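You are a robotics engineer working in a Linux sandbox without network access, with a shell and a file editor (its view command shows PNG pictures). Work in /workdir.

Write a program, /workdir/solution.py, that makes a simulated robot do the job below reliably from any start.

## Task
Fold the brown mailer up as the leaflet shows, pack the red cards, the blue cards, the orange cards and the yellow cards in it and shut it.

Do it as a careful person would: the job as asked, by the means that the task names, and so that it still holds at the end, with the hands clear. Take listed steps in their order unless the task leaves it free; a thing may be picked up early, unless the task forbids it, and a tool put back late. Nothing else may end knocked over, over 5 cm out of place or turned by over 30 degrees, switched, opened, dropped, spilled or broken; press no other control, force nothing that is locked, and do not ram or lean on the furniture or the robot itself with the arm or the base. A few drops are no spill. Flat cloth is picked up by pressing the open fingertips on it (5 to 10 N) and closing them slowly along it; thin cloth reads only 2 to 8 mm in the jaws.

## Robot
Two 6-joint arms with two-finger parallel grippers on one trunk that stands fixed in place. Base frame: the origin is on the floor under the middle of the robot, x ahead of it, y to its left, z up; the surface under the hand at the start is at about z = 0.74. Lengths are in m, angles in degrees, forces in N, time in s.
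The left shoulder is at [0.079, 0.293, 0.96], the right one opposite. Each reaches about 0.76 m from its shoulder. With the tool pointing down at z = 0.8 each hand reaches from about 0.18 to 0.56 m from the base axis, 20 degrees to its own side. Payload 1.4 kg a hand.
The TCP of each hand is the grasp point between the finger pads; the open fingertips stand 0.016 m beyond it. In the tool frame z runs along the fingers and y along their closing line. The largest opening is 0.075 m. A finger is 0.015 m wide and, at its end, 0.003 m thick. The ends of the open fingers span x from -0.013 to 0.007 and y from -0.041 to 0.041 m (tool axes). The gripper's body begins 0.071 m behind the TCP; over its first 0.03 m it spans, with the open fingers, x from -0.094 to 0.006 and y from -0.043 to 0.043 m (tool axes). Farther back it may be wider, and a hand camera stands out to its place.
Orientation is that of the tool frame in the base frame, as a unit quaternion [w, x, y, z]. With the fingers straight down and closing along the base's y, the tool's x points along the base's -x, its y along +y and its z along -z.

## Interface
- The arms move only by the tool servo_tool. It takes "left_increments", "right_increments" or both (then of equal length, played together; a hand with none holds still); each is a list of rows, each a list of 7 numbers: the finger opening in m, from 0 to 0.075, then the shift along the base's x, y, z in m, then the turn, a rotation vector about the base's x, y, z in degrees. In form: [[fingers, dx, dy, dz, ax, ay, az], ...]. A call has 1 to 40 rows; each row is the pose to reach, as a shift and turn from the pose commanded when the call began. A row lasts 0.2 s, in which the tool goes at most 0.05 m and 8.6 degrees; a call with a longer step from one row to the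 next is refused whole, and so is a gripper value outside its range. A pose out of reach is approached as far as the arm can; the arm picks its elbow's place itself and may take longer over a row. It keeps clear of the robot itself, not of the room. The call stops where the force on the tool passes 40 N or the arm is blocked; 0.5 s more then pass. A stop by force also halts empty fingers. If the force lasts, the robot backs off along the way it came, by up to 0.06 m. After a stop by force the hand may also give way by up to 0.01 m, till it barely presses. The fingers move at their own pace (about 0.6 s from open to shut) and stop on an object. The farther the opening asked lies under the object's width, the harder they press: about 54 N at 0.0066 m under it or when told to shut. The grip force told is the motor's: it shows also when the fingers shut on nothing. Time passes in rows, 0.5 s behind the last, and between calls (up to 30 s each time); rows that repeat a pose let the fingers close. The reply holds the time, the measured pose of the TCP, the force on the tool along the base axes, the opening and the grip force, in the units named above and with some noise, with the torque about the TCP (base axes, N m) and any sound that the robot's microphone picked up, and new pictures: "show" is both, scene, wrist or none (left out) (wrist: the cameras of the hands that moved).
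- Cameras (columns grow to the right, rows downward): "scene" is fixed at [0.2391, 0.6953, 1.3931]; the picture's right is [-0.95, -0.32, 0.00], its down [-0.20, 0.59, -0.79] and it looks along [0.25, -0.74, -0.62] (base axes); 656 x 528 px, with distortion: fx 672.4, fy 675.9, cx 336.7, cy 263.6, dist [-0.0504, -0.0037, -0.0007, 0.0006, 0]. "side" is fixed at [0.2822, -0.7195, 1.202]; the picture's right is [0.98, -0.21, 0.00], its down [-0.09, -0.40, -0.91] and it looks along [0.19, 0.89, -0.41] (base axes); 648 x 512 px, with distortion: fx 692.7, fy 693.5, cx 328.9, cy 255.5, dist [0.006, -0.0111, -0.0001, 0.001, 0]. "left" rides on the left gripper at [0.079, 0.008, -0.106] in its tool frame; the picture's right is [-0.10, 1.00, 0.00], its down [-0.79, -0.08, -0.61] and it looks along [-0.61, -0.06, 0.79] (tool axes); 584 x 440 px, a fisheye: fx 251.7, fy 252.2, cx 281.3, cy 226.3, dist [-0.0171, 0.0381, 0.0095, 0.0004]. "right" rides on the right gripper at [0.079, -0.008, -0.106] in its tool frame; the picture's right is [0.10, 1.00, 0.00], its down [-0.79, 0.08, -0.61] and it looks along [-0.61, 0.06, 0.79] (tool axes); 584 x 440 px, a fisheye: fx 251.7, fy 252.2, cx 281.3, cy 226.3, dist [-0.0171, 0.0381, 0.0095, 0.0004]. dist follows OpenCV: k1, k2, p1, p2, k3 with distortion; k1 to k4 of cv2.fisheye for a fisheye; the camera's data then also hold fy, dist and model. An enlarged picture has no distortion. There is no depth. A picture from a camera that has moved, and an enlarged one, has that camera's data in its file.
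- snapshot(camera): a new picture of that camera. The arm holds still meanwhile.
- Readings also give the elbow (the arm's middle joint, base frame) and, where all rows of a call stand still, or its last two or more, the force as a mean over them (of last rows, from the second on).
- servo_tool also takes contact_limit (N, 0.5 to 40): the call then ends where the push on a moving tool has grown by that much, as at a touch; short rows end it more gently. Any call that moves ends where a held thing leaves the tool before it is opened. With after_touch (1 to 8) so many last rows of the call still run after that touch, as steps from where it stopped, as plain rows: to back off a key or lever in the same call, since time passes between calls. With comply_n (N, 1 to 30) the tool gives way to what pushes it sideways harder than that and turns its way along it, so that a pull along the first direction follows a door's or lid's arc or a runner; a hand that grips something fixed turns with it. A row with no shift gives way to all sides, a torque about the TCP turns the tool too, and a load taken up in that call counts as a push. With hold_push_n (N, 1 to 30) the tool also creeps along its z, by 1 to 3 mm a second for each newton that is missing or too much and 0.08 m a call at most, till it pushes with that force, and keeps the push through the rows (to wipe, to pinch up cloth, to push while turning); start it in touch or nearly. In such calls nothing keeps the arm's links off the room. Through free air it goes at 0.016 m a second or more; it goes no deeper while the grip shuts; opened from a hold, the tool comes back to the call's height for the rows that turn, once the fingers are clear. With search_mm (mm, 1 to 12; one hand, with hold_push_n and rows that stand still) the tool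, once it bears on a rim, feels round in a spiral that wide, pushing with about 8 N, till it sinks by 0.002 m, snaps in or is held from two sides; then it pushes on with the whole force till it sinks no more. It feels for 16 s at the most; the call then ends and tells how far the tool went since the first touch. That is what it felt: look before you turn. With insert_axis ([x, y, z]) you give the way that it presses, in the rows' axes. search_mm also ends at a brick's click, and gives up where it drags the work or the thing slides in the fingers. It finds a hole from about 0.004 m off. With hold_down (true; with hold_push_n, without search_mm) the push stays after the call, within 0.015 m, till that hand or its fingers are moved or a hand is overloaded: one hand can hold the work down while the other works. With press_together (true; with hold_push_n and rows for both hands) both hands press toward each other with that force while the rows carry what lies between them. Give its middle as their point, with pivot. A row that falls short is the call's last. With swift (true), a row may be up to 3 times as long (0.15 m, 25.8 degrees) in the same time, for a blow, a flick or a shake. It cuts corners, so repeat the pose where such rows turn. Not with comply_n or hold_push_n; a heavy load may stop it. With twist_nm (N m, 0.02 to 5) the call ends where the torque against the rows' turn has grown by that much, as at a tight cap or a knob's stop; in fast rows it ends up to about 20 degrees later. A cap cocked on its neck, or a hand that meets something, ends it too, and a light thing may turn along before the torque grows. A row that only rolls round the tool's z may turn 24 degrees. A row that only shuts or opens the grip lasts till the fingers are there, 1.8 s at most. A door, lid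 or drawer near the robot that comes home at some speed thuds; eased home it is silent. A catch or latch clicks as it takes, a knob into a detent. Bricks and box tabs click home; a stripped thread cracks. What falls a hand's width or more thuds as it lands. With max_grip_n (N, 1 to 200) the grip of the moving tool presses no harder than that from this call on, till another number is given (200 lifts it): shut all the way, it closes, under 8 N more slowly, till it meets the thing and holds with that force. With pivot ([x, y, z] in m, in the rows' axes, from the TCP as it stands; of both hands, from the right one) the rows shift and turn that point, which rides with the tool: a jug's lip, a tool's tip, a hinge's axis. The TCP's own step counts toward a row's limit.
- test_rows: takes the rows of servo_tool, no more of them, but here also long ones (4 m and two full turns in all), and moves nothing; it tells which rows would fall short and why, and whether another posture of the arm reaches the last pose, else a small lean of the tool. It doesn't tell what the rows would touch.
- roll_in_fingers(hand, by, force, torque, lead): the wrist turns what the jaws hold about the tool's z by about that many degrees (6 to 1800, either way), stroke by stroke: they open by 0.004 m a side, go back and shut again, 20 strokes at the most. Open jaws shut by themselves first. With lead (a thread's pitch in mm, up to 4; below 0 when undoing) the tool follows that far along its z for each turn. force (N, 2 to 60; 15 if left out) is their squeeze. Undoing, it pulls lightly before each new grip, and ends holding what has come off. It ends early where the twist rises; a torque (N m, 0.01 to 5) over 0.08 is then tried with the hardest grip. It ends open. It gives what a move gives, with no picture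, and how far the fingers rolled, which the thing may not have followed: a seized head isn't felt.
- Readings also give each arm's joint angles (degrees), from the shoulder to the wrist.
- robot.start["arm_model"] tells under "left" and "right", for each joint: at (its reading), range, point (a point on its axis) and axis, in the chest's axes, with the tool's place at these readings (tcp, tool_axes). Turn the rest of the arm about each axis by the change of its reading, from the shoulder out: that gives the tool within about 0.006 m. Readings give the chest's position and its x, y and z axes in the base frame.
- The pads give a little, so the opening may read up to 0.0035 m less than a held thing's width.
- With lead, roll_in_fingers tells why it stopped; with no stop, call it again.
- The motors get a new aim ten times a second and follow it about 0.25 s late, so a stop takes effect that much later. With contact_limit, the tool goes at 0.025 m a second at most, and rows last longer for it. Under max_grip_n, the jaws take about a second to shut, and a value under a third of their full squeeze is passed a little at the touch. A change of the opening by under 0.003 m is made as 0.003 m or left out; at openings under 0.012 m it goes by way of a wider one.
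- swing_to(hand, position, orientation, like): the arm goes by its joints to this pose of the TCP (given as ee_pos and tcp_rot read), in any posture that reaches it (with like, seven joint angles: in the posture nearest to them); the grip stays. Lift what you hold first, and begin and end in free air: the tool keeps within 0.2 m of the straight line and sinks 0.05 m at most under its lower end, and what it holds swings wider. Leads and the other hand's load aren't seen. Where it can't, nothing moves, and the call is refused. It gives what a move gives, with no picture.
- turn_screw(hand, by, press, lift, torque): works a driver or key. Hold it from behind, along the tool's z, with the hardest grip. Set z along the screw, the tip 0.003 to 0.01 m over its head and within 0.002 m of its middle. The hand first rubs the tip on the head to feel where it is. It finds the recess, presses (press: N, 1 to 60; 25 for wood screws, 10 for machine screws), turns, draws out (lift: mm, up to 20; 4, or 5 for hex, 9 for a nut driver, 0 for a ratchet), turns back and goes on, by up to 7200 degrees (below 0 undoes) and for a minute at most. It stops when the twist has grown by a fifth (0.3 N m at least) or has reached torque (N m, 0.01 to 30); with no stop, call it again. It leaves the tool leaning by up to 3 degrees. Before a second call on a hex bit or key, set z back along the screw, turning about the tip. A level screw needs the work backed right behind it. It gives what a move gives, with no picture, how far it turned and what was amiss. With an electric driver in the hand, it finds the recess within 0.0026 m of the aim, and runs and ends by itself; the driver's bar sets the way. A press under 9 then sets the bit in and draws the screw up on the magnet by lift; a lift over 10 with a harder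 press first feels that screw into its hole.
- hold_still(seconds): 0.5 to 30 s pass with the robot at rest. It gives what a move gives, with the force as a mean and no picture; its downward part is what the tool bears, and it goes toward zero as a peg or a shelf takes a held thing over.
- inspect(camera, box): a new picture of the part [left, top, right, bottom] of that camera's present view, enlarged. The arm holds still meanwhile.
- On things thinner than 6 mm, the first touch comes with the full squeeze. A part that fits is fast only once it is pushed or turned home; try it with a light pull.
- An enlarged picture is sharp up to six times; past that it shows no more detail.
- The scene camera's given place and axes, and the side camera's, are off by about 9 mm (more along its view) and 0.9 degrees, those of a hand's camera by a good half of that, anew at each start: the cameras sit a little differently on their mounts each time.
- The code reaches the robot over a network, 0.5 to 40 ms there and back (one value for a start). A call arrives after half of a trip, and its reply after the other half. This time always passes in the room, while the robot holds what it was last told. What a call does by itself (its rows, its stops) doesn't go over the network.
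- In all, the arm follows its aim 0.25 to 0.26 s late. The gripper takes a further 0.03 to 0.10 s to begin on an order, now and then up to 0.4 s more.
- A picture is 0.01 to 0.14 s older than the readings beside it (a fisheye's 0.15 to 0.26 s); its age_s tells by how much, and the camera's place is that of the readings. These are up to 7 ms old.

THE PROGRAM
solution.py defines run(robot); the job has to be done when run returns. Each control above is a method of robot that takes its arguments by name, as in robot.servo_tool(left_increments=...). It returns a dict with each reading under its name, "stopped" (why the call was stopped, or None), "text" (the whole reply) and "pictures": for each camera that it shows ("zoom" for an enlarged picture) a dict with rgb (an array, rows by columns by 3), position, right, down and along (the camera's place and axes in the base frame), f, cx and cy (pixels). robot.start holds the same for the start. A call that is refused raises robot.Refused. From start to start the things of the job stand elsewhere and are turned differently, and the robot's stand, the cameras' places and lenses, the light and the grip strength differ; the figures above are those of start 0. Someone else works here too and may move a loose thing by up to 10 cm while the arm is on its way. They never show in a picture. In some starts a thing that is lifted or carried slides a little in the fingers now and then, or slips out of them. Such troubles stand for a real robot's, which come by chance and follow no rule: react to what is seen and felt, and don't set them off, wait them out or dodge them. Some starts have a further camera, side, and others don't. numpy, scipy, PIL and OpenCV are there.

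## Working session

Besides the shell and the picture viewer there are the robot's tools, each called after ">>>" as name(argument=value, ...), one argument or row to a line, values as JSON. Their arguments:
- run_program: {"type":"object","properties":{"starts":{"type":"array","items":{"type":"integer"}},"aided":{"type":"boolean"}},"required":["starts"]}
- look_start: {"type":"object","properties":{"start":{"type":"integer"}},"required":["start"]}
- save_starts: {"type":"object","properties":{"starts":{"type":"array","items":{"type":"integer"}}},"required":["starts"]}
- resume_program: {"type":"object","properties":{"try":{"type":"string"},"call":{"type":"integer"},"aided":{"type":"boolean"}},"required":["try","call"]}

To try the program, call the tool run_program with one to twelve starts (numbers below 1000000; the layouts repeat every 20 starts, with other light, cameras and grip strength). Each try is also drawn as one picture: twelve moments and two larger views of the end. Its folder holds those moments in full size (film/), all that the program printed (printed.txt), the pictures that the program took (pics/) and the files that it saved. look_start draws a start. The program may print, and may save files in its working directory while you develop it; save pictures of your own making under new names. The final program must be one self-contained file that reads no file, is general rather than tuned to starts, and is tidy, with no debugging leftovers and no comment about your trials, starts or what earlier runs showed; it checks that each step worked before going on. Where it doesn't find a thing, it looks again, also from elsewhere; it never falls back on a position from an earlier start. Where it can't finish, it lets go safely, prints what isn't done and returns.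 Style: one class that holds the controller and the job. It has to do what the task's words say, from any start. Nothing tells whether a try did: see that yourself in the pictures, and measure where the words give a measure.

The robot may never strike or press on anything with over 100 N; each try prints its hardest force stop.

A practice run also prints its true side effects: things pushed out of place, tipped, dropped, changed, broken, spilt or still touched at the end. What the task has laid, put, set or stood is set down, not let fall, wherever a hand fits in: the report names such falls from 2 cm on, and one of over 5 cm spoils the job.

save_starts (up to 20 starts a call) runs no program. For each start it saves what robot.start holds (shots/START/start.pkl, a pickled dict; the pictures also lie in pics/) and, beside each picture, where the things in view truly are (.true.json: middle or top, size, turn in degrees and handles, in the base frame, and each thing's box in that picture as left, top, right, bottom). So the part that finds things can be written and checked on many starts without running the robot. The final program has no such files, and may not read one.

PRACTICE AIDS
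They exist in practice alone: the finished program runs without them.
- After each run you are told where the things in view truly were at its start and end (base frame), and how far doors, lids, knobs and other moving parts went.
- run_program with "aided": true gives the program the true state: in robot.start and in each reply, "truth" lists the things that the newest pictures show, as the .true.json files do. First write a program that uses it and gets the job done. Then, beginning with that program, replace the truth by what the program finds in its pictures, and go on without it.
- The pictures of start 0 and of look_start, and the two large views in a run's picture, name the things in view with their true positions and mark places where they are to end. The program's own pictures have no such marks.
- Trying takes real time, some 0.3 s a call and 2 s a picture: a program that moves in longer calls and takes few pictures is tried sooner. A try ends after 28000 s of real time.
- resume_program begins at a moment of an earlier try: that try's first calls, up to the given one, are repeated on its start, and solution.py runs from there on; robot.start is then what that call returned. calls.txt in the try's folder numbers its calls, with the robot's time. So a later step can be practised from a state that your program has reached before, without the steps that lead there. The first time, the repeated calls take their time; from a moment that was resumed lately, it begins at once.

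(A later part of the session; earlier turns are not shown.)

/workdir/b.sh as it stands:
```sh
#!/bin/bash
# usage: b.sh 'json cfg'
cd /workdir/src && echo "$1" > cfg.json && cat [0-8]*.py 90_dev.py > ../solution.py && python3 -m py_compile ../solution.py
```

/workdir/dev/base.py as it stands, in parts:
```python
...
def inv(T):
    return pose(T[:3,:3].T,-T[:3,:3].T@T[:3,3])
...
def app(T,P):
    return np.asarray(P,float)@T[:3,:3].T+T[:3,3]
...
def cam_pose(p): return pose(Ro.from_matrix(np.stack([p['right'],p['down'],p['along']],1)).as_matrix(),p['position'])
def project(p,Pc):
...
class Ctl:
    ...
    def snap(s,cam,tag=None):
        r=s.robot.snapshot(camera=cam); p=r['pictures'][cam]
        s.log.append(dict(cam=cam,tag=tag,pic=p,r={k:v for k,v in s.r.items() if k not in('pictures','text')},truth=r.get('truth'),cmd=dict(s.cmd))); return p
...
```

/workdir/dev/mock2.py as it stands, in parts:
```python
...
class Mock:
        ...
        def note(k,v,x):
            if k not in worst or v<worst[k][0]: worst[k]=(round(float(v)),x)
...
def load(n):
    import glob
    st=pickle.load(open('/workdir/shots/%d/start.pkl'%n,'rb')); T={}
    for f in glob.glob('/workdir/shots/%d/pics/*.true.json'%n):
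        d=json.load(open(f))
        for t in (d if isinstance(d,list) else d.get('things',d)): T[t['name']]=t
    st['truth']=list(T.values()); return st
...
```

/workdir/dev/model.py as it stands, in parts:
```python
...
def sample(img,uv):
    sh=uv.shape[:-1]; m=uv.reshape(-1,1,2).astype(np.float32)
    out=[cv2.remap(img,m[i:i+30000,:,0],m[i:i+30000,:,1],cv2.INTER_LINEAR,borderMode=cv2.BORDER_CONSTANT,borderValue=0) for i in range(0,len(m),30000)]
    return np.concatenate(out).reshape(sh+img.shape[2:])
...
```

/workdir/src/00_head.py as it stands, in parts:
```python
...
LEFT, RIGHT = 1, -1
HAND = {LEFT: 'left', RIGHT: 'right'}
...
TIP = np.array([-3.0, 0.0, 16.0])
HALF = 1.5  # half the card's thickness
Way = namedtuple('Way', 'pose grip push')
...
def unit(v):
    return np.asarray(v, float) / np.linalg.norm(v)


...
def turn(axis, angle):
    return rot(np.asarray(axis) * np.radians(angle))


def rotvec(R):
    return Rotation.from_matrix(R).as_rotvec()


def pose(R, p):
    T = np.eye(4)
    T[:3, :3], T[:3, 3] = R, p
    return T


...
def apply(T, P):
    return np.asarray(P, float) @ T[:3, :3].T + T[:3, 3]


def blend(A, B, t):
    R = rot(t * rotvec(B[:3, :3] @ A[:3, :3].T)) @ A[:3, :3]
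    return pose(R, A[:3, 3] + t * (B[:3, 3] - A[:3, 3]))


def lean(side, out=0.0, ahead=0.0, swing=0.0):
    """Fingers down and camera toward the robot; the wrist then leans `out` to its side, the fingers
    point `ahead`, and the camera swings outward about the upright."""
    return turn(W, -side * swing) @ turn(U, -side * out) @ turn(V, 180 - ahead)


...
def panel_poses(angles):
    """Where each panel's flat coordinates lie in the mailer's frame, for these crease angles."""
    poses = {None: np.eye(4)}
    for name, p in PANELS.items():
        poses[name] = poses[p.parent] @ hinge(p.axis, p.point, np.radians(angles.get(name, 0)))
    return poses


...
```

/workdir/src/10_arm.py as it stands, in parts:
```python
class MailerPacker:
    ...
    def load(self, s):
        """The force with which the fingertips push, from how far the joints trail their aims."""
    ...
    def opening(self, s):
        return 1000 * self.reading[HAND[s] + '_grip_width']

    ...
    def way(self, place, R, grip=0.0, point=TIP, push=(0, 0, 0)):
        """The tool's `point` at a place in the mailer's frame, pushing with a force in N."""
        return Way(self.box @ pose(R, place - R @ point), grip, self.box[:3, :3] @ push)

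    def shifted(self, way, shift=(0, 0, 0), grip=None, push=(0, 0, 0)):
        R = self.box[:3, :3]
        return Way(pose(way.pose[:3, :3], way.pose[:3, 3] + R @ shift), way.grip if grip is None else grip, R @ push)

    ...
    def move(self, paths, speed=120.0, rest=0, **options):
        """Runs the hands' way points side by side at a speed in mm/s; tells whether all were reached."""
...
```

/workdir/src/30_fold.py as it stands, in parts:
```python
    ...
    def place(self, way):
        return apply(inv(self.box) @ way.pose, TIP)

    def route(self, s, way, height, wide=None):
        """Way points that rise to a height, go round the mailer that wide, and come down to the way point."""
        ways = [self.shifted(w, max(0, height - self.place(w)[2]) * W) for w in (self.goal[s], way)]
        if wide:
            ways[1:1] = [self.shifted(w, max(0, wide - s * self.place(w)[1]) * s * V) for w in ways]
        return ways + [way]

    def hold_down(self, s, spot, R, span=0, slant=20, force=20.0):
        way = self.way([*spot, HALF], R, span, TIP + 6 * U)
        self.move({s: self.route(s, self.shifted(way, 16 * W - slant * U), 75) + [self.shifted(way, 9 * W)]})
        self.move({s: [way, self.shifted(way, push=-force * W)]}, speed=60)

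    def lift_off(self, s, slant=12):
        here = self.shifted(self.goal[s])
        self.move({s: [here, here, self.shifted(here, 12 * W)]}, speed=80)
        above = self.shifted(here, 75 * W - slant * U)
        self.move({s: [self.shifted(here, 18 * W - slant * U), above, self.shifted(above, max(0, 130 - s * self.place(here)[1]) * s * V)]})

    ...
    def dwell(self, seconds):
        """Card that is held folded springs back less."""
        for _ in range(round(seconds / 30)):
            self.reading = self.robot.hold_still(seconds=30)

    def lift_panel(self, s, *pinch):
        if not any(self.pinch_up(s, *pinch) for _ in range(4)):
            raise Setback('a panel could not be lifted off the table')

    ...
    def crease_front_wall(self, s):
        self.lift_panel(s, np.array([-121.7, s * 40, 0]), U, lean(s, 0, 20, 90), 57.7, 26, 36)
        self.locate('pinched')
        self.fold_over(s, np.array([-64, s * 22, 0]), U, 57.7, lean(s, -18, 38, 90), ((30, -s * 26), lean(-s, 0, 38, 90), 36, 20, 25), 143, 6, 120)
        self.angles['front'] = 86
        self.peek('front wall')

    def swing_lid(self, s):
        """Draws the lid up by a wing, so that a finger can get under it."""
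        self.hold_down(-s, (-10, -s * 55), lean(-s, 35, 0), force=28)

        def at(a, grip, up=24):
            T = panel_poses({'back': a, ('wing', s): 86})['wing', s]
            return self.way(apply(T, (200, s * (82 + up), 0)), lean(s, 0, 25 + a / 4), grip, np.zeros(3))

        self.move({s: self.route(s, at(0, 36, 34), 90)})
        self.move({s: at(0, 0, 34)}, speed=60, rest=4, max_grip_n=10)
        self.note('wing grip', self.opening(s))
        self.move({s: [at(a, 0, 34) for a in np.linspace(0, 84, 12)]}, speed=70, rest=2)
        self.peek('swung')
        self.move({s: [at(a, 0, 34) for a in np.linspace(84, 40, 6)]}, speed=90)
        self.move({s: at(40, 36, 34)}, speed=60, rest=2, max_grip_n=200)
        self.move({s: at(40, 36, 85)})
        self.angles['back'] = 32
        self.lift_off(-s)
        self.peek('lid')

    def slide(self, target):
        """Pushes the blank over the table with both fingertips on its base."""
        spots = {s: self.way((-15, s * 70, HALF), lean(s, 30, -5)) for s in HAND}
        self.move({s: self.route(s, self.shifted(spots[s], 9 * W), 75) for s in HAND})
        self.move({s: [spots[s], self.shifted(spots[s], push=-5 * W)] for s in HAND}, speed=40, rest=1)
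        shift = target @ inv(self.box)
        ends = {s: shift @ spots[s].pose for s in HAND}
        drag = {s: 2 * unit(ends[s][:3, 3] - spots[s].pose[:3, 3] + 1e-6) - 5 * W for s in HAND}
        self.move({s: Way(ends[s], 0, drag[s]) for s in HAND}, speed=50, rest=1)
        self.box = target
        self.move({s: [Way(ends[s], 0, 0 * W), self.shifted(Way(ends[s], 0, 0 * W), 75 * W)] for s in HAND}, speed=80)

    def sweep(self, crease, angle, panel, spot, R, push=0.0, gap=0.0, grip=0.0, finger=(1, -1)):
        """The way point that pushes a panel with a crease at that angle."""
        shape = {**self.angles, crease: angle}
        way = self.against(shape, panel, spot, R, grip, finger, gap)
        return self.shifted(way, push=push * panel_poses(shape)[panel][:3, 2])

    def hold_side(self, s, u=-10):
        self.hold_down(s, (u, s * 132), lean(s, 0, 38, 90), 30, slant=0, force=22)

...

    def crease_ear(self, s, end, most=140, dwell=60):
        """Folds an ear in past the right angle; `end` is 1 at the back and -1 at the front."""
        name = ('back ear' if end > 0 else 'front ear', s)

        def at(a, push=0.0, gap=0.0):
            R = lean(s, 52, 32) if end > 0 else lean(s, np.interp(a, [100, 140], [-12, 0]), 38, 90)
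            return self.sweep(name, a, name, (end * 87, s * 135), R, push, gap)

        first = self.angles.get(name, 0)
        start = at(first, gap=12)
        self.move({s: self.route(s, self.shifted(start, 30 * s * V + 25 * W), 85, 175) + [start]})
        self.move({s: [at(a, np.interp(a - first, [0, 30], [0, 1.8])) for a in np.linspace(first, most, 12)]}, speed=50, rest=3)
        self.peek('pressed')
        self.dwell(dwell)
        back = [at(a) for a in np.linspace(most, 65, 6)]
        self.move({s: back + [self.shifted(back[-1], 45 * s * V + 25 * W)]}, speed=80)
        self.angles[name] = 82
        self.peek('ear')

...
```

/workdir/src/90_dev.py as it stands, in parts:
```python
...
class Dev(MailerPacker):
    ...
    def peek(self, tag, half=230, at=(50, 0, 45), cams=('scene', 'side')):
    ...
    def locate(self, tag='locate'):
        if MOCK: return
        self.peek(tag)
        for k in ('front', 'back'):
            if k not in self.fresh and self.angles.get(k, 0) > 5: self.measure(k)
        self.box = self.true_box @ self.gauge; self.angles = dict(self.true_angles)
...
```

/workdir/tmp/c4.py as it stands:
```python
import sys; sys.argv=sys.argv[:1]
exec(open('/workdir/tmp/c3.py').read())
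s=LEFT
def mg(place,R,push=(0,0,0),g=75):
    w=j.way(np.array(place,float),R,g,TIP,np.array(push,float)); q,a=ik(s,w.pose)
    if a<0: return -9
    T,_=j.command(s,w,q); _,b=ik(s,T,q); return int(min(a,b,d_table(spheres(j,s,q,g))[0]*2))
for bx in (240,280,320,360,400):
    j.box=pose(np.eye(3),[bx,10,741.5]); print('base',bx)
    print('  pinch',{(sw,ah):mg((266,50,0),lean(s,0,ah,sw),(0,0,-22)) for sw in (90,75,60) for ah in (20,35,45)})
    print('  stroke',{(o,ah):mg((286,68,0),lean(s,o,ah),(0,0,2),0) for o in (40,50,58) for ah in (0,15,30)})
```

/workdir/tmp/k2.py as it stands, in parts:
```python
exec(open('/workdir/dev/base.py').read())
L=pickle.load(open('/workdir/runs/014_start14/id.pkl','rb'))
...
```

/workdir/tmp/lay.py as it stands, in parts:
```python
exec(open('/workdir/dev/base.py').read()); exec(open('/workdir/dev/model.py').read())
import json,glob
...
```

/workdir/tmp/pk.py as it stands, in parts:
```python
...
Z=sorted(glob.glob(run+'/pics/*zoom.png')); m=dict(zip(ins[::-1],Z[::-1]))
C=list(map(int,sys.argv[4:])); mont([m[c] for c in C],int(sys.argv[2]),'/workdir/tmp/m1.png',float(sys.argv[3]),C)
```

```bash
cd /workdir; for r in 030 031 032 033; do echo == $r; cut -c1-200 runs/${r}_start14/printed.txt | head -45; done; python3 tmp/c4.py
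```

```text
== 030
71 2 8 7 0 4 fl 0.9 reach -4.1 4/-1.0 8/-1.1 62/-27.3
NOTE 76 ['left hand out of reach, approached as far as the arm can: row 2 (row 2: the arm would meet the other arm; short by 0.003 m and 5.0 degrees)']
NOTE 77 ['left hand out of reach, approached as far as the arm can: row 1 (row 1: the arm would meet the other arm; short by 0.019 m and 1.0 degrees)']
NOTE 78 ['left hand out of reach, approached as far as the arm can: row 1 (row 1: the arm would meet the other arm; short by 0.011 m and 1.0 degrees)']
NOTE 79 ['left hand out of reach, approached as far as the arm can: row 1 (row 1: the arm would meet the other arm; short by 0.008 m and 2.0 degrees)']
NOTE 80 ['left hand out of reach, approached as far as the arm can: row 1 (row 1: the arm would meet the other arm; short by 0.006 m and 2.0 degrees)']
81 2 8 7 1 4 fl 1.0 reach -4.8 7/-1.1 8/-1.1 8/-1.1 8/-1.1 8/-1.1 8/-1.1
#83 t134 measure: back 21 off [ 1.  -0.3  0. ] -0.3 tilt 0
NOTE 85 ['left hand out of reach, approached as far as the arm can: row 2 (row 2: the arm would meet the other arm; short by 0.006 m and 0.0 degrees)']
NOTE 86 ['left hand out of reach, approached as far as the arm can: row 10 (row 10: the arm would meet the other arm; short by 0.013 m and 3.0 degrees)']
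NOTE 87 ['left hand out of reach, approached as far as the arm can: row 1 (row 1: the arm would meet the other arm; short by 0.009 m and 1.0 degrees)']
NOTE 88 ['left hand out of reach, approached as far as the arm can: row 1 (row 1: the arm would meet the other arm; short by 0.009 m and 1.0 degrees)']
NOTE 89 ['left hand out of reach, approached as far as the arm can: row 1 (row 1: the arm would meet the other arm; short by 0.008 m and 1.0 degrees)']
NOTE 90 ['left hand out of reach, approached as far as the arm can: row 1 (row 1: the arm would meet the other arm; short by 0.007 m and 2.0 degrees)']
NOTE 91 ['left hand out of reach, approached as far as the arm can: row 1 (row 1: the arm would meet the other arm; short by 0.005 m and 2.0 degrees)']
NOTE 92 ['left hand out of reach, approached as far as the arm can: row 1 (row 1: the arm would meet the other arm; short by 0.005 m and 3.0 degrees)']
93 -4 8 7 1 4 fl 17.2 reach -16.0 0/0.1 0/0.1 0/0.1 0/0.1 0/0.1 0/0.1
#95 t144 measure: back 21 off [ 1.  -0.6  0. ] -0.3 tilt 0
NOTE 98 ['left hand out of reach, approached as far as the arm can: row 4 (row 4: the arm would meet the other arm; short by 0.018 m and 4.0 degrees)']
NOTE 99 ['left hand out of reach, approached as far as the arm can: row 1 (row 1: the arm would meet the other arm; short by 0.017 m and 1.0 degrees)']
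NOTE 100 ['left hand out of reach, approached as far as the arm can: row 1 (row 1: the arm would meet the other arm; short by 0.011 m and 1.0 degrees)']
NOTE 101 ['left hand out of reach, approached as far as the arm can: row 1 (row 1: the arm would meet the other arm; short by 0.007 m and 2.0 degrees)']
NOTE 102 ['left hand out of reach, approached as far as the arm can: row 1 (row 1: the arm would meet the other arm; short by 0.006 m and 2.0 degrees)']
NOTE 103 ['left hand out of reach, approached as far as the arm can: row 1 (row 1: the arm would meet the other arm; short by 0.005 m and 3.0 degrees)']
NOTE 104 ['left hand out of reach, approached as far as the arm can: row 1 (row 1: the arm would meet the other arm; short by 0.004 m and 3.0 degrees)']
105 -4 8 7 1.4 4 fl 4.0 reach -4.8 -1/-4.5 -1/-4.6 -1/-4.6 -1/-4.6 -1/-4.6 -1/-4.6
#107 t154 measure: back 21 off [ 1.  -0.6  0. ] -0.3 tilt 0
115 2 25 7 0 4 fl 1.1 reach -5.9 1/-1.0 2/-1.2 5/-1.2 72/-29.7
119 -4 25 7 1.2 4 fl 4.8 reach -48.5
128 2 8 7 -0.4 8 fl -0.2 reach 0.5 1/-7.3 2/-7.3 5/-7.1 9/-6.7 70/-23.9
133 8 8 7 0 8 fl -0.1 reach 1.3 4/-9.0
NOTE 136 ['stopped in row 8 (right hand): the force on the tool passed its limit at 40 N (the readings are from after the stop); the commanded pose is now the measured one']
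138 8 25 12 0.5 2 fl 0.6 reach -3.0 127/-18.9
#140 t198 end: back 21 off [12.8 -2.   0. ] -4.8 tilt 0
== 031
65 20 12 down [-55.4  34.5   0.2] [-130.2   34.2   -2.1] g 67.3 [-58.   35.    0.1] [-125.3   35.    -2.1]
    8: g66.9 h8.4 u-4.3 16: g66.0 h15.4 u-3.6 24: g47.3 h15.1 u-3.9 32: g32.3 h12.1 u-4.3
#71 t120 held: back 21 front 4 off [-2.1 -0.1  0. ] 0.2 tilt 0
#75 t123 locate: front 4 off [-2.2  0.2  0. ] 0.1 tilt 0
#77 t123 measure: front 4 off [-0.  0.  0.] 0.0 tilt 0
80 28 18 down [-56.2  36.3  -2.2] [-131.    36.2   -4. ] g 69.7 [-59.2  36.8  -2.4] [-128.9   36.7   -4.1]
NOTE 86 ['stopped in row 2 (left hand): the force on the tool passed its limit at 59 N (the readings are from after the stop); the commanded pose is now the measured one']
    8: g68.4 h7.9 u-4.3 16: g68.0 h14.6 u-2.7 24: g65.6 h20.7 u-3.0 32: g62.0 h25.6 u-4.9 40: g56.1 h29.0 u-10.5 48: g48.2 h35.2 u-16.2
#88 t137 held: front 18 off [ 2.9 -2.1  0. ] 3.0 tilt 0
#92 t140 locate: front 18 off [11.2 -4.2  0. ] 3.9 tilt 0
#94 t140 measure: front 18 off [-0.  0.  0.] -0.0 tilt 0
== 032
pinch 67.3 62.5 26.8
#69 t118 pinched: back 21 front 13 off [-2.1  0.1  0. ] -0.0 tilt 0
#75 t131 pressed: back 21 front 8 off [25.9  1.1  0. ] -13.0 tilt 0
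#78 t133 F12: back 21 front 8 off [26.   1.1  0. ] -13.1 tilt 0
#81 t134 F22: back 21 front 8 off [26.   1.1  0. ] -13.1 tilt 0
== checkpoint pressed call 81
#84 t134 dwell: back 21 front 8 off [26.  1.  0.] -13.1 tilt 0
#87 t134 dwell: back 21 front 8 off [26.  1.  0.] -13.1 tilt 0
#90 t134 dwell: back 21 front 8 off [26.  1.  0.] -13.1 tilt 0
#95 t234 front wall: back 21 front 17 wR 73 off [25.8  1.5  0. ] -13.3 tilt 0
#99 t239 rest:  off [25.8  1.6  0. ] -13.3 tilt 0
#102 t239 rest:  off [25.8  1.6  0. ] -13.3 tilt 0
#105 t239 rest:  off [25.8  1.6  0. ] -13.3 tilt 0
#108 t239 rest:  off [25.8  1.6  0. ] -13.3 tilt 0
== checkpoint front call 108
== 033
pinch 67.1 58.3 28.4
#69 t119 locate: back 21 front 15 off [-1.3  0.   0. ] -0.0 tilt 0
24 3 load [ 2.7 -1.1  0.2] hold [  0.1  -0.3 -25. ] #75 t129 : back 21 front 16 off [ 0.2 -0.4  0. ] 0.2 tilt 0
36 5 load [ 4.9 -1.7  1.2] hold [  0.1  -0.3 -25. ] #77 t130 : back 21 front 27 off [ 0.2 -0.4  0. ] 0.2 tilt 0
50 6 load [ 8.5 -4.6 -2.9] hold [  0.1  -0.3 -25. ] #79 t131 : back 21 front 42 off [ 0.2 -0.4  0. ] 0.2 tilt 0
65 6 load [ 8.1 -3.6 -2.5] hold [  0.1  -0.3 -25. ] #81 t132 : back 21 front 66 off [ 0.1 -0.5  0. ] 0.2 tilt 0
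80 6 load [ 5.9 -1.6 -0.8] hold [  0.1  -0.3 -25. ] #83 t133 : back 21 front 90 off [ 0.1 -0.5  0. ] 0.2 tilt 0
100 6 load [ 5.6 -0.5 -1.3] hold [  0.1  -0.3 -25.1] #85 t134 : back 21 front 107 off [ 0.1 -0.5  0. ] 0.2 tilt 0
120 6 load [ 5.2 -0.2 -3.2] hold [  0.1  -0.3 -25.1] #87 t135 : back 21 front 125 off [ 0.1 -0.5  0. ] 0.2 tilt 0
140 6 load [ 7.1 -3.  -9.5] hold [  0.1  -0.3 -25.1] #89 t136 : back 21 feL -4 feR -4 front 137 off [ 0.1 -0.5  0. ] 0.2 tilt 0
[  6.1  -2.6 -14.8] #92 t138 F10: back 21 feL -15 feR -15 front 142 off [ 0.1 -0.5  0. ] 0.2 tilt 0
[  3.9   0.7 -20.2] #95 t139 F20: back 21 feL -28 feR -28 front 147 off [ 0.1 -0.5  0. ] 0.2 tilt 0
== checkpoint pressed call 95
[  0.5   4.2 -13.8] #97 t170 dwell: back 21 feL -69 feR -69 front 158 off [-0. -0.  0.] 0.0 tilt 0
[  0.5   4.2 -13.7] #99 t200 dwell: back 21 feL -69 feR -69 front 158 off [-0. -0.  0.] 0.0 tilt 0
[  0.6   4.1 -13.8] #101 t231 dwell: back 21 feL -70 feR -70 front 158 off [-0. -0.  0.] 0.0 tilt 0
140 [-0.6  1.3  2. ] #103 t232 : back 21 feL -46 feR -46 front 148 off [-0. -0.  0.] 0.0 tilt 0
125 [-0.2  1.   1.2] #105 t233 : back 21 feL -40 feR -40 front 130 off [-0. -0.  0.] 0.0 tilt 0
110 [-0.5  1.4  1.7] #107 t234 : back 21 feL -40 feR -40 front 113 off [-0. -0.  0.] 0.0 tilt 0
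95 [-1.8  2.3  3.6] #109 t235 : back 21 feL -40 feR -40 front 99 off [0. 0. 0.] -0.0 tilt 0
80 [-1.1  1.4  2.2] #111 t236 : back 21 feL -40 feR -40 front 95 off [0. 0. 0.] -0.0 tilt 0
60 [-1.2  1.9  2.9] #113 t237 : back 21 feL -40 feR -40 front 95 off [0. 0. 0.] -0.0 tilt 0
#120 t250 rest: feL -40 feR -40 off [-0.1  0.2  0. ] -0.0 tilt 0
#123 t266 rest: feL -40 feR -40 off [-0.1  0.2  0. ] -0.0 tilt 0
#126 t296 rest: feL -40 feR -40 off [-0.1  0.2  0. ] -0.0 tilt 0
#129 t327 rest: feL -40 feR -40 off [-0.1  0.2  0. ] -0.0 tilt 0
== checkpoint front call 129
base 240
  pinch {(90, 20): 39, (90, 35): 49, (90, 45): 24, (75, 20): 45, (75, 35): 59, (75, 45): 24, (60, 20): 49, (60, 35): 62, (60, 45): 24}
  stroke {(40, 0): 42, (40, 15): 53, (40, 30): 59, (50, 0): 37, (50, 15): 43, (50, 30): 37, (58, 0): 25, (58, 15): 21, (58, 30): 11}
base 280
  pinch {(90, 20): 26, (90, 35): 39, (90, 45): 24, (75, 20): 34, (75, 35): 51, (75, 45): 24, (60, 20): 40, (60, 35): 55, (60, 45): 24}
  stroke {(40, 0): -9, (40, 15): 53, (40, 30): 59, (50, 0): -9, (50, 15): 43, (50, 30): 37, (58, 0): -9, (58, 15): 21, (58, 30): 11}
base 320
  pinch {(90, 20): -9, (90, 35): -9, (90, 45): 24, (75, 20): -9, (75, 35): 39, (75, 45): 24, (60, 20): -9, (60, 35): 46, (60, 45): 24}
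  stroke {(40, 0): -9, (40, 15): 42, (40, 30): 56, (50, 0): -9, (50, 15): 42, (50, 30): 37, (58, 0): -9, (58, 15): 21, (58, 30): 11}
base 360
  pinch {(90, 20): -9, (90, 35): -9, (90, 45): -9, (75, 20): -9, (75, 35): -9, (75, 45): 24, (60, 20): -9, (60, 35): 32, (60, 45): 24}
  stroke {(40, 0): -9, (40, 15): -9, (40, 30): 47, (50, 0): -9, (50, 15): -9, (50, 30): 37, (58, 0): -9, (58, 15): -9, (58, 30): 11}
base 400
  pinch {(90, 20): -9, (90, 35): -9, (90, 45): -9, (75, 20): -9, (75, 35): -9, (75, 45): -9, (60, 20): -9, (60, 35): -9, (60, 45): 22}
  stroke {(40, 0): -9, (40, 15): -9, (40, 30): 26, (50, 0): -9, (50, 15): -9, (50, 30): 33, (58, 0): -9, (58, 15): -9, (58, 30): 11}
```

```bash
cd /workdir; cat > tmp/lf.py <<'EOF'
exec(open('/workdir/dev/base.py').read()); exec(open('/workdir/dev/model.py').read())
import sys
tiles=[]
for s in range(20):
    st=pickle.load(open('/workdir/shots/%d/start.pkl'%s,'rb')); p=st['pictures']['scene']; C=cam_pose(p)
    X,Y=np.meshgrid(0.9-np.arange(250)*0.002,0.32-np.arange(320)*0.002,indexing='ij')
    im=sample(p['rgb'],project(p,app(inv(C),np.stack([X,Y,0*X+0.741],-1))))[...,::-1].copy()
    for x in (0.55,0.6,0.65,0.7,0.75): cv2.line(im,(0,int((0.9-x)/0.002)),(320,int((0.9-x)/0.002)),(0,0,255) if x==0.6 else (255,255,0),1)
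    cv2.line(im,(160,0),(160,250),(255,255,0),1)
    cv2.putText(im,str(s),(5,20),0,0.7,(0,0,255),2); tiles.append(im)
cv2.imwrite('/workdir/tmp/m1.png',np.vstack([np.hstack(tiles[i:i+5]) for i in range(0,20,5)]))
EOF
python3 tmp/lf.py
```

```text
(no output)
```

View /workdir/tmp/m1.png

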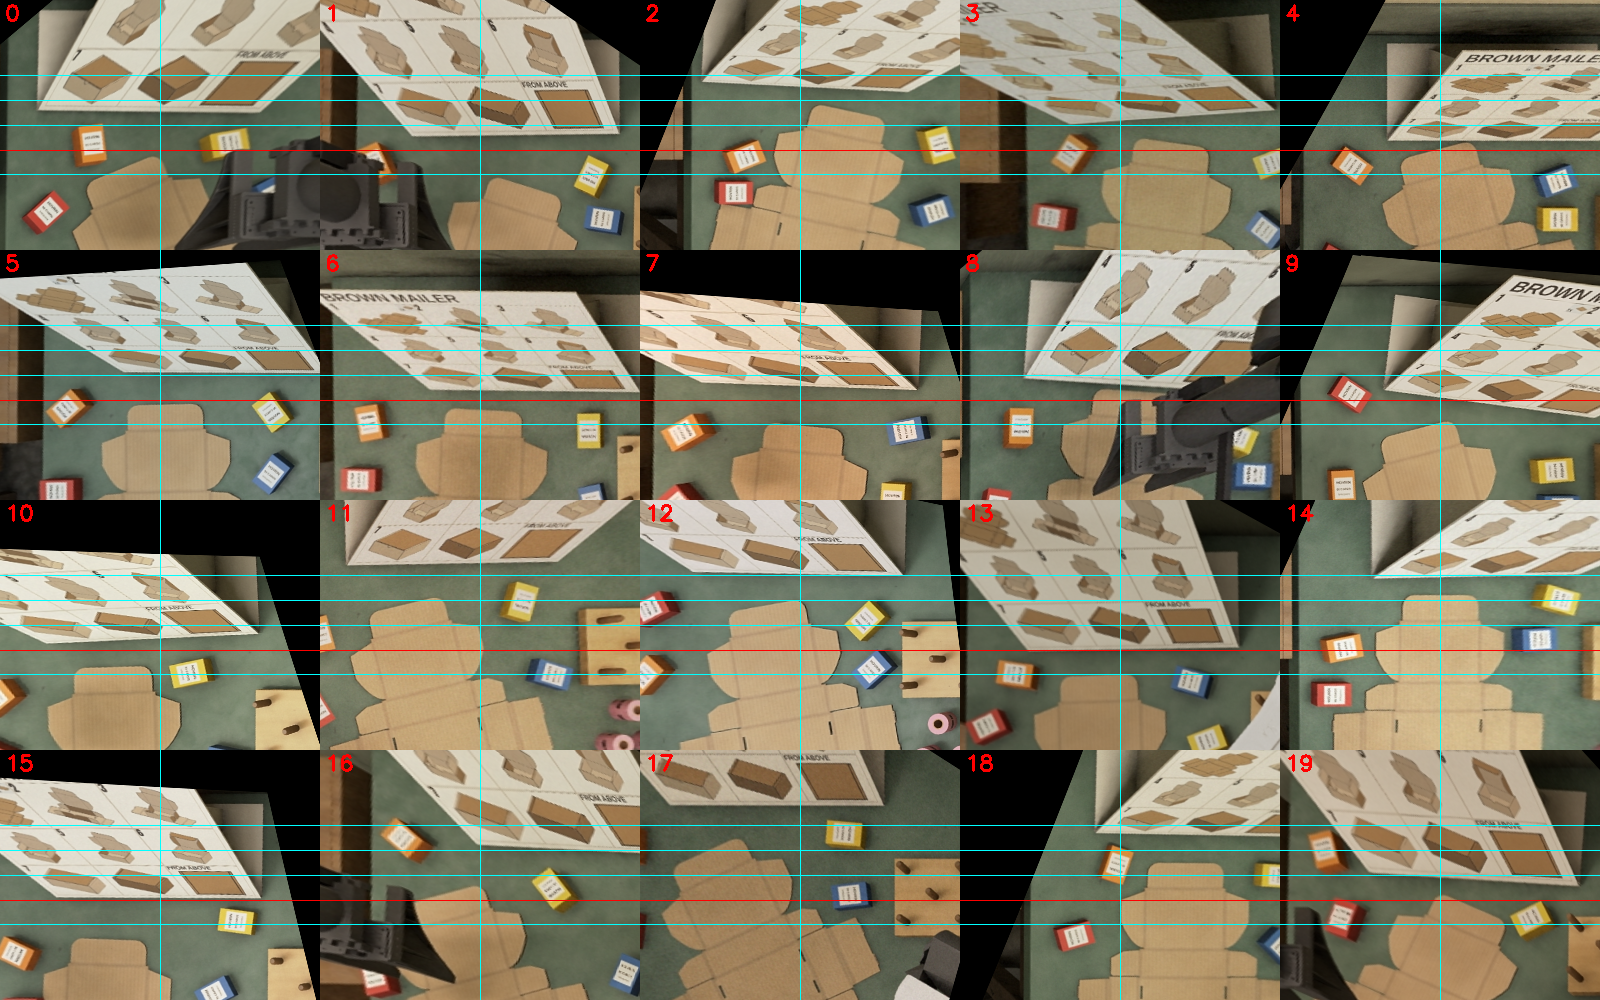

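```bash
cd /workdir; python3 - <<'EOF'
import re
p='src/30_fold.py'; t=open(p).read()
a=t.index('    def swing_lid'); b=t.index('    def slide')
t=t[:a]+t[b:]
a=t.index('    def hold_side'); b=t.index('    def crease_ear')
t=t[:a]+'''    def above_table(self, way, height=2.5):
        return way._replace(pose=self.shifted(way, max(0, height - self.place(way)[2]) * W).pose)

    def crease_flap(self, s, most=176, dwell=60):
        self.lift_panel(s, np.array([298, s * 40, 0]), -U, lean(s, 0, 36, 90), 51.4, 24, 36)
        self.angles['flap'] = 14
        self.locate('pinched')

        def at(a, push=0.0, gap=0.0):
            spot = np.interp(a, [60, 150], [284, 281]), s * np.interp(a, [15, 50, 150], [68, 60, 52])
            return self.above_table(self.sweep('flap', a, 'flap', spot, lean(s, np.interp(a, [30, 120], [54, 45]), 16), push, gap))

        first = self.angles['flap']
        start = at(first, gap=1)
        self.move({s: self.route(s, self.shifted(start, 22 * s * V + 5 * W), 75, 130)})
        self.hold_down(-s, (160, s * 15), lean(-s, 28, 28), force=24)
        self.move({s: [start] + [at(a, np.interp(a - first, [0, 25], [0, 6.5])) for a in np.linspace(first, most, 16)]}, speed=50, rest=3)
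        self.peek('pressed', at=(200, 0, 20))
        self.dwell(dwell)
        back = [at(a) for a in np.linspace(most, 85, 7)]
        self.move({s: back + [self.shifted(back[-1], 50 * s * V + 50 * W)]}, speed=80)
        self.angles['flap'] = 105
        self.lift_off(-s)
        self.peek('flap', at=(200, 0, 20))

    def draw_lid_up(self, s, most=42):
        """Draws the lid up by its flap, so that a finger can get under it."""
        def at(a, grip, depth=282):
            shape = {'back': a, 'flap': self.angles['flap']}
            tilt = a + shape['flap'] - 90
            return self.way(apply(panel_poses(shape)['flap'], (depth, s * 45, 0)), turn(V, -tilt) @ lean(s, 0, 36, 90), grip, np.zeros(3))

        self.move({s: self.route(s, at(0, 40, 320), 90) + [at(0, 40)]})
        self.move({s: at(0, 0)}, speed=60, rest=4, max_grip_n=10)
        self.note('flap grip', self.opening(s))
        self.move({s: [at(a, 0) for a in np.linspace(0, most, 6)]}, speed=60, rest=2)
        self.peek('swung', at=(200, 0, 40))
        self.move({s: [at(a, 0) for a in np.linspace(most, 14, 4)]}, speed=60)
        self.move({s: at(14, 30)}, speed=60, rest=2, max_grip_n=200)
        self.move({s: at(14, 30, 335)})
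        self.angles['back'] = 12
        self.peek('lid', at=(200, 0, 40))

    def fold_back_wall(self, s, most, dwell):
        """Lifts the lid by a wing's edge and, once it is past upright, pushes on the back wall itself."""
        def at(a, share=0.0, gap=0.0):
            u, v = np.interp(a, [92, 115], [212, 110]), np.interp(a, [50, 92], [116, 66])
            panel = ('wing', s) if a < 90 else 'lid' if u > 122 else 'back'
            R = lean(s, 45, np.interp(a, [20, 80], [10, 0]))
            return self.above_table(self.sweep('back', a, panel, (u, s * v), R, share * 270 / (u - 64), gap))

        first = self.angles['back']
        start = at(first - 2, gap=4)
        self.move({s: self.route(s, self.shifted(start, 32 * s * V + 8 * W), 85, 175)})
        self.move({s: [start] + [at(a, np.interp(a - first, [0, 25], [0, 1])) for a in np.arange(most, first, -6)[::-1]]}, speed=60, rest=3)
        self.peek('pressed')
        self.dwell(dwell)
        back = [at(a) for a in np.arange(most, 0.45 * most, -8)]
        self.move({s: back + [self.shifted(back[-1], 60 * s * V + 25 * W)]}, speed=90)
        self.angles['back'] = 0.58 * (most - 17) + (11 if dwell else 0)
        self.peek('back wall')

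    def raise_lid(self, s):
        self.hold_down(-s, (-8, s * 0), lean(-s, 0, 38, 90), 30, slant=0, force=20)
        self.draw_lid_up(s)
        self.locate()
        self.fold_back_wall(s, 102, 0)
        self.lift_off(-s, slant=0)

    def hold_side(self, s):
        self.hold_down(s, (-25, s * 138), lean(s, 38, 15), slant=0, force=22)

    def crease_back_wall(self, s):
        self.hold_side(-s)
        self.fold_back_wall(s, 144, 60)

'''+t[b:]
open(p,'w').write(t)
EOF
cat > src/cfg.json <<'EOF'
{"cal":14,"steps":["j.slide(pose(np.eye(3),[275,10,741.5]))","j.locate()","@A","j.crease_flap(LEFT)","j.locate()","@flap","j.raise_lid(LEFT)","j.locate()","@lid","j.slide(pose(np.eye(3),[395,10,741.5]))","j.locate()","@B","j.crease_front_wall(LEFT)","j.locate()","@front","j.crease_back_wall(LEFT)","j.locate()","@back"]}
EOF
./b.sh "$(cat src/cfg.json)"; python3 dev/mock2.py 14
```

```text
dry run done: 60 calls 163 s!! 14 call 3 ['slide:427'] {'body left': (-2, ('12/13', 0)), 'body right': (-2, ('12/13', 0))}
!! 14 call 4 ['slide:429'] {'body left': (8, ('0/6', 0)), 'body right': (8, ('0/6', 0))}
!! 14 call 21 ['raise_lid:500', 'hold_down:325'] {'body right': (25, ('4/5', 4))}
!! 14 call 33 ['slide:422'] {'body left': (14, ('16/17', 0)), 'body right': (14, ('16/17', 0))}
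!! 14 call 34 ['slide:423'] {'body left': (2, ('3/5', 0)), 'body right': (2, ('4/5', 0))}
!! 14 call 35 ['slide:427'] {'body left': (12, ('0/14', 0)), 'body right': (11, ('0/14', 0))}
```

```bash
cd /workdir; sed -i 's/self.way((-15, s \* 70, HALF), lean(s, 30, -5))/self.way((5, s * 72, HALF), lean(s, 0, 36, 90), 0, TIP + 6 * U)/; s/self.hold_down(-s, (-8, s \* 0)/self.hold_down(-s, (5, s * 0)/' src/30_fold.py; ./b.sh "$(cat src/cfg.json)"; python3 dev/mock2.py all 2>&1 | cut -c1-220
```

```text
!! 0 call 2 ['slide:423'] {'body left': (18, ('3/5', 0))}
!! 0 call 24 ['raise_lid:501', 'draw_lid_up:472'] {'arms': (20, ('17/18', (17, 8, 'held')))}
!! 0 call 25 ['raise_lid:501', 'draw_lid_up:474'] {'arms': (20, ('0/10', (17, 8, 'held')))}
!! 1 call 1 ['slide:422'] {'ik right': (4, ('0/20', 'j4')), 'body right': (3, ('19/20', 4))}
!! 1 call 2 ['slide:423'] {'body right': (-6, ('4/5', 0))}
!! 1 call 3 ['slide:427'] {'body right': (5, ('0/8', 4))}
!! 1 call 24 ['raise_lid:501', 'draw_lid_up:472'] {'arms': (19, ('15/18', (17, 8, 'held')))}
!! 1 call 25 ['raise_lid:501', 'draw_lid_up:474'] {'arms': (19, ('0/10', (17, 8, 'held')))}
!! 2 call 24 ['raise_lid:501', 'draw_lid_up:472'] {'arms': (20, ('17/18', (17, 8, 'held')))}
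!! 2 call 25 ['raise_lid:501', 'draw_lid_up:474'] {'arms': (20, ('0/10', (17, 8, 'held')))}
!! 3 call 24 ['raise_lid:501', 'draw_lid_up:472'] {'arms': (19, ('15/18', (17, 8, 'held')))}
!! 3 call 25 ['raise_lid:501', 'draw_lid_up:474'] {'arms': (19, ('0/10', (17, 8, 'held')))}
!! 4 call 24 ['raise_lid:501', 'draw_lid_up:472'] {'arms': (20, ('17/18', (17, 8, 'held')))}
!! 4 call 25 ['raise_lid:501', 'draw_lid_up:474'] {'arms': (20, ('0/10', (17, 8, 'held')))}
!! 5 call 24 ['raise_lid:501', 'draw_lid_up:472'] {'arms': (19, ('15/18', (17, 8, 'held')))}
!! 5 call 25 ['raise_lid:501', 'draw_lid_up:474'] {'arms': (19, ('0/10', (17, 8, 'held')))}
!! 6 call 24 ['raise_lid:501', 'draw_lid_up:472'] {'arms': (19, ('15/18', (17, 8, 'held')))}
!! 6 call 25 ['raise_lid:501', 'draw_lid_up:474'] {'arms': (19, ('0/10', (17, 8, 'held')))}
!! 7 call 24 ['raise_lid:501', 'draw_lid_up:472'] {'arms': (19, ('15/18', (17, 8, 'held')))}
!! 7 call 25 ['raise_lid:501', 'draw_lid_up:474'] {'arms': (19, ('0/10', (17, 8, 'held')))}
!! 8 call 24 ['raise_lid:501', 'draw_lid_up:472'] {'arms': (19, ('15/18', (17, 8, 'held')))}
!! 8 call 25 ['raise_lid:501', 'draw_lid_up:474'] {'arms': (19, ('0/10', (17, 8, 'held')))}
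!! 9 call 2 ['slide:423'] {'body left': (24, ('3/5', 5))}
!! 9 call 24 ['raise_lid:501', 'draw_lid_up:472'] {'arms': (19, ('15/18', (17, 8, 'held')))}
!! 9 call 25 ['raise_lid:501', 'draw_lid_up:474'] {'arms': (19, ('0/10', (17, 8, 'held')))}
!! 10 call 24 ['raise_lid:501', 'draw_lid_up:472'] {'arms': (19, ('15/18', (17, 8, 'held')))}
!! 10 call 25 ['raise_lid:501', 'draw_lid_up:474'] {'arms': (19, ('0/10', (17, 8, 'held')))}
!! 11 call 24 ['raise_lid:501', 'draw_lid_up:472'] {'arms': (19, ('15/18', (17, 8, 'held')))}
!! 11 call 25 ['raise_lid:501', 'draw_lid_up:474'] {'arms': (19, ('0/10', (17, 8, 'held')))}
!! 12 call 24 ['raise_lid:501', 'draw_lid_up:472'] {'arms': (20, ('17/18', (17, 8, 'held')))}
!! 12 call 25 ['raise_lid:501', 'draw_lid_up:474'] {'arms': (20, ('0/10', (17, 8, 'held')))}
!! 13 call 24 ['raise_lid:501', 'draw_lid_up:472'] {'arms': (19, ('15/18', (17, 8, 'held')))}
!! 13 call 25 ['raise_lid:501', 'draw_lid_up:474'] {'arms': (19, ('0/10', (17, 8, 'held')))}
!! 14 call 24 ['raise_lid:501', 'draw_lid_up:472'] {'arms': (20, ('17/18', (17, 8, 'held')))}
!! 14 call 25 ['raise_lid:501', 'draw_lid_up:474'] {'arms': (20, ('0/10', (17, 8, 'held')))}
!! 15 call 24 ['raise_lid:501', 'draw_lid_up:472'] {'arms': (19, ('15/18', (17, 8, 'held')))}
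!! 15 call 25 ['raise_lid:501', 'draw_lid_up:474'] {'arms': (19, ('0/10', (17, 8, 'held')))}
!! 16 call 24 ['raise_lid:501', 'draw_lid_up:472'] {'arms': (20, ('17/18', (17, 8, 'held')))}
!! 16 call 25 ['raise_lid:501', 'draw_lid_up:474'] {'arms': (20, ('0/10', (17, 8, 'held')))}
!! 17 call 24 ['raise_lid:501', 'draw_lid_up:472'] {'arms': (19, ('15/18', (17, 8, 'held')))}
!! 17 call 25 ['raise_lid:501', 'draw_lid_up:474'] {'arms': (19, ('0/10', (17, 8, 'held')))}
!! 18 call 24 ['raise_lid:501', 'draw_lid_up:472'] {'arms': (19, ('15/18', (17, 8, 'held')))}
!! 18 call 25 ['raise_lid:501', 'draw_lid_up:474'] {'arms': (19, ('0/10', (17, 8, 'held')))}
!! 19 call 1 ['slide:422'] {'ik right': (4, ('0/21', 'j4'))}
!! 19 call 24 ['raise_lid:501', 'draw_lid_up:472'] {'arms': (20, ('17/18', (17, 8, 'held')))}
!! 19 call 25 ['raise_lid:501', 'draw_lid_up:474'] {'arms': (20, ('0/10', (17, 8, 'held')))}
dry run done: 60 calls 158 s
```

```bash
cd /workdir; python3 - <<'EOF'
p='src/30_fold.py'; t=open(p).read()
a=t.index('    def slide'); b=t.index('    def sweep')
t=t[:a]+'''    def slide(self, target):
        """Pushes the blank over the table with both fingertips on its base."""
        def spot(s, box, height=0.0, push=(0, 0, 0)):
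            R = turn(W, np.degrees(rotvec(box[:3, :3])[2]) / 3) @ lean(s, 0, 36, 90)
            return Way(pose(R, apply(box, (20, s * 72, HALF + height)) - R @ (TIP + 6 * U)), 0, np.array(push, float))

        self.move({s: self.route(s, spot(s, self.box, 9), 75) for s in HAND})
        self.move({s: [spot(s, self.box), spot(s, self.box, 0, -5 * W)] for s in HAND}, speed=40, rest=1)
        drag = {s: 2 * unit((spot(s, target).pose - spot(s, self.box).pose)[:3, 3] + 1e-6) - 5 * W for s in HAND}
        self.move({s: [spot(s, blend(self.box, target, t), 0, drag[s]) for t in np.linspace(0, 1, 5)[1:]] for s in HAND}, speed=50, rest=1)
        self.box = target
        self.move({s: [spot(s, target), spot(s, target, 75)] for s in HAND}, speed=80)

'''+t[b:]
t=t.replace('self.hold_down(-s, (5, s * 0)','self.hold_down(-s, (5, -s * 20)')
open(p,'w').write(t)
EOF
./b.sh "$(cat src/cfg.json)"; python3 dev/mock2.py 0,1,9,14,15,19 2>&1 | cut -c1-220
```

```text
!! 1 call 1 ['slide:425'] {'ik right': (4, ('0/19', 'j4')), 'body right': (26, ('18/19', 4))}
!! 1 call 2 ['slide:426'] {'body right': (18, ('4/5', 4))}
!! 19 call 1 ['slide:425'] {'ik right': (4, ('0/22', 'j4'))}
dry run done: 60 calls 159 s
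```

>>> run_program(
  starts=[14],
  aided=true,
)

```text
start 14: the program ran to its end; ended at 393 s after 98 calls; force stops 0; side effects: mailer right side is still touched; picture: runs/036_start14/film.png
truly, at the start (base frame, m): brown mailer middle [0.387, -0.012, 0.741], turned -91.0 degrees; red cards middle [0.493, 0.213, 0.749], turned 0.0 degrees; brown mailer inside top [0.391, -0.012, 0.743], turned -91.0 degrees; blue cards middle [0.595, -0.2, 0.749], turned 2.0 degrees; orange cards middle [0.585, 0.191, 0.749], turned 10.0 degrees; yellow cards middle [0.673, -0.243, 0.749], turned -17.0 degrees; pink ticket roll middle [0.288, -0.433, 0.755], turned -65.0 degrees; pink ticket roll middle [0.36, -0.432, 0.755], turned -15.0 degrees; pink ticket roll middle [0.422, -0.388, 0.755], turned 10.0 degrees; pink ticket roll middle [0.284, -0.36, 0.755], turned -90.0 degrees; pink ticket roll middle [0.356, -0.358, 0.755], turned -40.0 degrees; peg stand middle [0.547, -0.39, 0.767], turned -90.0 degrees; brown mailer right inner wall middle [0.384, -0.198, 0.741], turned to 0.0 degrees (shut 90.0, open 0.0); brown mailer left inner wall middle [0.391, 0.175, 0.741], turned to 0.0 degrees (shut 90.0, open 0.0); brown mailer right wall top middle [0.385, -0.167, 0.741], turned to 0.0 degrees (shut 90.0, open 0.0); brown mailer left wall top middle [0.39, 0.143, 0.741], turned to 0.0 degrees (shut 90.0, open 0.0)
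truly, at the end (base frame, m): brown mailer middle [0.364, 0.017, 0.742], turned -82.0 degrees; red cards middle [0.493, 0.213, 0.749], turned 0.0 degrees; brown mailer inside top [0.368, 0.018, 0.743], turned -82.0 degrees; blue cards middle [0.595, -0.2, 0.749], turned 2.0 degrees; orange cards middle [0.591, 0.196, 0.749], turned 19.0 degrees; yellow cards middle [0.673, -0.243, 0.749], turned -17.0 degrees; brown mailer right wall top middle [0.385, -0.136, 0.741], turned to 0.4 degrees (shut 90.0, open 0.0); brown mailer right outer wall middle [0.381, -0.104, 0.741], turned to -0.0 degrees (shut 90.0, open 0.0); brown mailer right inner wall middle [0.389, -0.168, 0.742], turned to -0.0 degrees (shut 90.0, open 0.0); brown mailer right front ear middle [0.289, -0.113, 0.742], turned to 0.0 degrees (shut 90.0, open 0.0); brown mailer right back ear middle [0.471, -0.088, 0.742], turned to 0.0 degrees (shut 90.0, open 0.0); brown mailer front wall middle [0.272, 0.005, 0.741], turned to 0.0 degrees (shut 90.0, open 0.0); brown mailer left back ear middle [0.439, 0.147, 0.742], turned to 0.0 degrees (shut 90.0, open 0.0); brown mailer back wall middle [0.456, 0.03, 0.742], turned to -0.0 degrees (shut 90.0, open 0.0); brown mailer left lid wing middle [0.534, 0.145, 0.742], turned to 0.1 degrees (shut 90.0, open 0.0); brown mailer left inner wall middle [0.339, 0.202, 0.742], turned to -0.0 degrees (shut 90.0, open 0.0)
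truly, parts that move: brown mailer right inner wall turns from 90 (shut) to 0 (open) degrees: 0 at the start, 0 to 0 on the way, -0 at the end; brown mailer left inner wall turns from 90 (shut) to 0 (open) degrees: 0 at the start, 0 to 0 on the way, -0 at the end; brown mailer right wall top turns from 90 (shut) to 0 (open) degrees: 0 at the start, 0 to 0.4 on the way, 0.4 at the end; brown mailer left wall top turns from 90 (shut) to 0 (open) degrees: 0 at the start, 0 to 0 on the way, 0 at the end; brown mailer right outer wall turns from 90 (shut) to 0 (open) degrees: 0 at the start, 0 to 0 on the way, -0 at the end; brown mailer left outer wall turns from 90 (shut) to 0 (open) degrees: 0 at the start, 0 to 0 on the way, 0 at the end; brown mailer right back ear turns from 90 (shut) to 0 (open) degrees: 0 at the start, 0 to 0 on the way, 0 at the end; brown mailer left back ear turns from 90 (shut) to 0 (open) degrees: 0 at the start, 0 to 0.1 on the way, 0 at the end
 end (1 is at the shoulder); short by 0.006 m and 2.0 degrees)']
flap grip 37.2
NOTE 33 ['left hand out of reach, approached as far as the arm can: row 1 (row 1: joint 4 at its end (1 is at the shoulder); short by 0.006 m and 2.0 degrees)']
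#35 t125 swung:  off [-0.1 -0.1  0. ] 0.0 tilt 0
NOTE 36 ['left hand out of reach, approached as far as the arm can: row 1 (row 1: joint 4 at its end (1 is at the shoulder); short by 0.007 m and 4.0 degrees)']
NOTE 37 ['left hand out of reach, approached as far as the arm can: row 1 (row 1: joint 4 at its end (1 is at the shoulder); short by 0.006 m and 3.0 degrees)']
NOTE 38 ['left hand out of reach, approached as far as the arm can: row 1 (row 1: joint 4 at its end (1 is at the shoulder); short by 0.005 m and 4.0 degrees)']
#40 t129 lid:  off [-0.1 -0.1  0. ] 0.0 tilt 0
#42 t129 locate:  off [-0.1 -0.1  0. ] 0.0 tilt 0
NOTE 43 ['left hand out of reach, approached as far as the arm can: row 2 (row 2: joint 4 at its end (1 is at the shoulder); short by 0.019 m and 0.0 degrees)']
#47 t140 pressed:  off [ 0.1 -0.1  0. ] 0.1 tilt 0
#50 t145 back wall:  off [ 0.1 -0.   0. ] 0.2 tilt 0
#54 t149 locate:  off [0.2 0.1 0. ] 0.1 tilt 0
== checkpoint lid call 54
#60 t159 locate:  off [-32.8  -1.9   0. ] 9.0 tilt 0
== checkpoint B call 60
NOTE 62 ["left hand out of reach, approached as far as the arm can: row 6 (row 6: the arm would meet the robot's body; short by 0.016 m and 3.0 degrees)"]
NOTE 63 ["left hand out of reach, approached as far as the arm can: row 1 (row 1: the arm would meet the robot's body; short by 0.035 m and 5.0 degrees)"]
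pinch 56.1 56.1 1.1
NOTE 65 ["left hand out of reach, approached as far as the arm can: row 2 (row 2: the arm would meet the robot's body; short by 0.013 m and 0.0 degrees)"]
#67 t167 pinched:  off [-1.   0.3  0. ] -0.0 tilt 0
NOTE 68 ["left hand out of reach, approached as far as the arm can: row 2 (row 2: the arm would meet the robot's body; short by 0.008 m and 0.0 degrees)"]
NOTE 71 ["left hand out of reach, approached as far as the arm can: row 1 (row 1: the arm would meet the robot's body; short by 0.008 m and 5.0 degrees)"]
#73 t173 pressed:  off [-4.8  8.9  0. ] -1.1 tilt 0
#82 t304 front wall:  off [-4.8  8.9  0. ] -1.1 tilt 0
#84 t304 locate:  off [-4.8  8.9  0. ] -1.1 tilt 0
== checkpoint front call 84
#91 t327 pressed:  off [-0.1  0.1  0. ] -0.0 tilt 0
#96 t393 back wall:  off [-0.3 -0.1  0. ] 0.2 tilt 0
#98 t393 locate:  off [-0.3 -0.1  0. ] 0.2 tilt 0
== checkpoint back call 98
```

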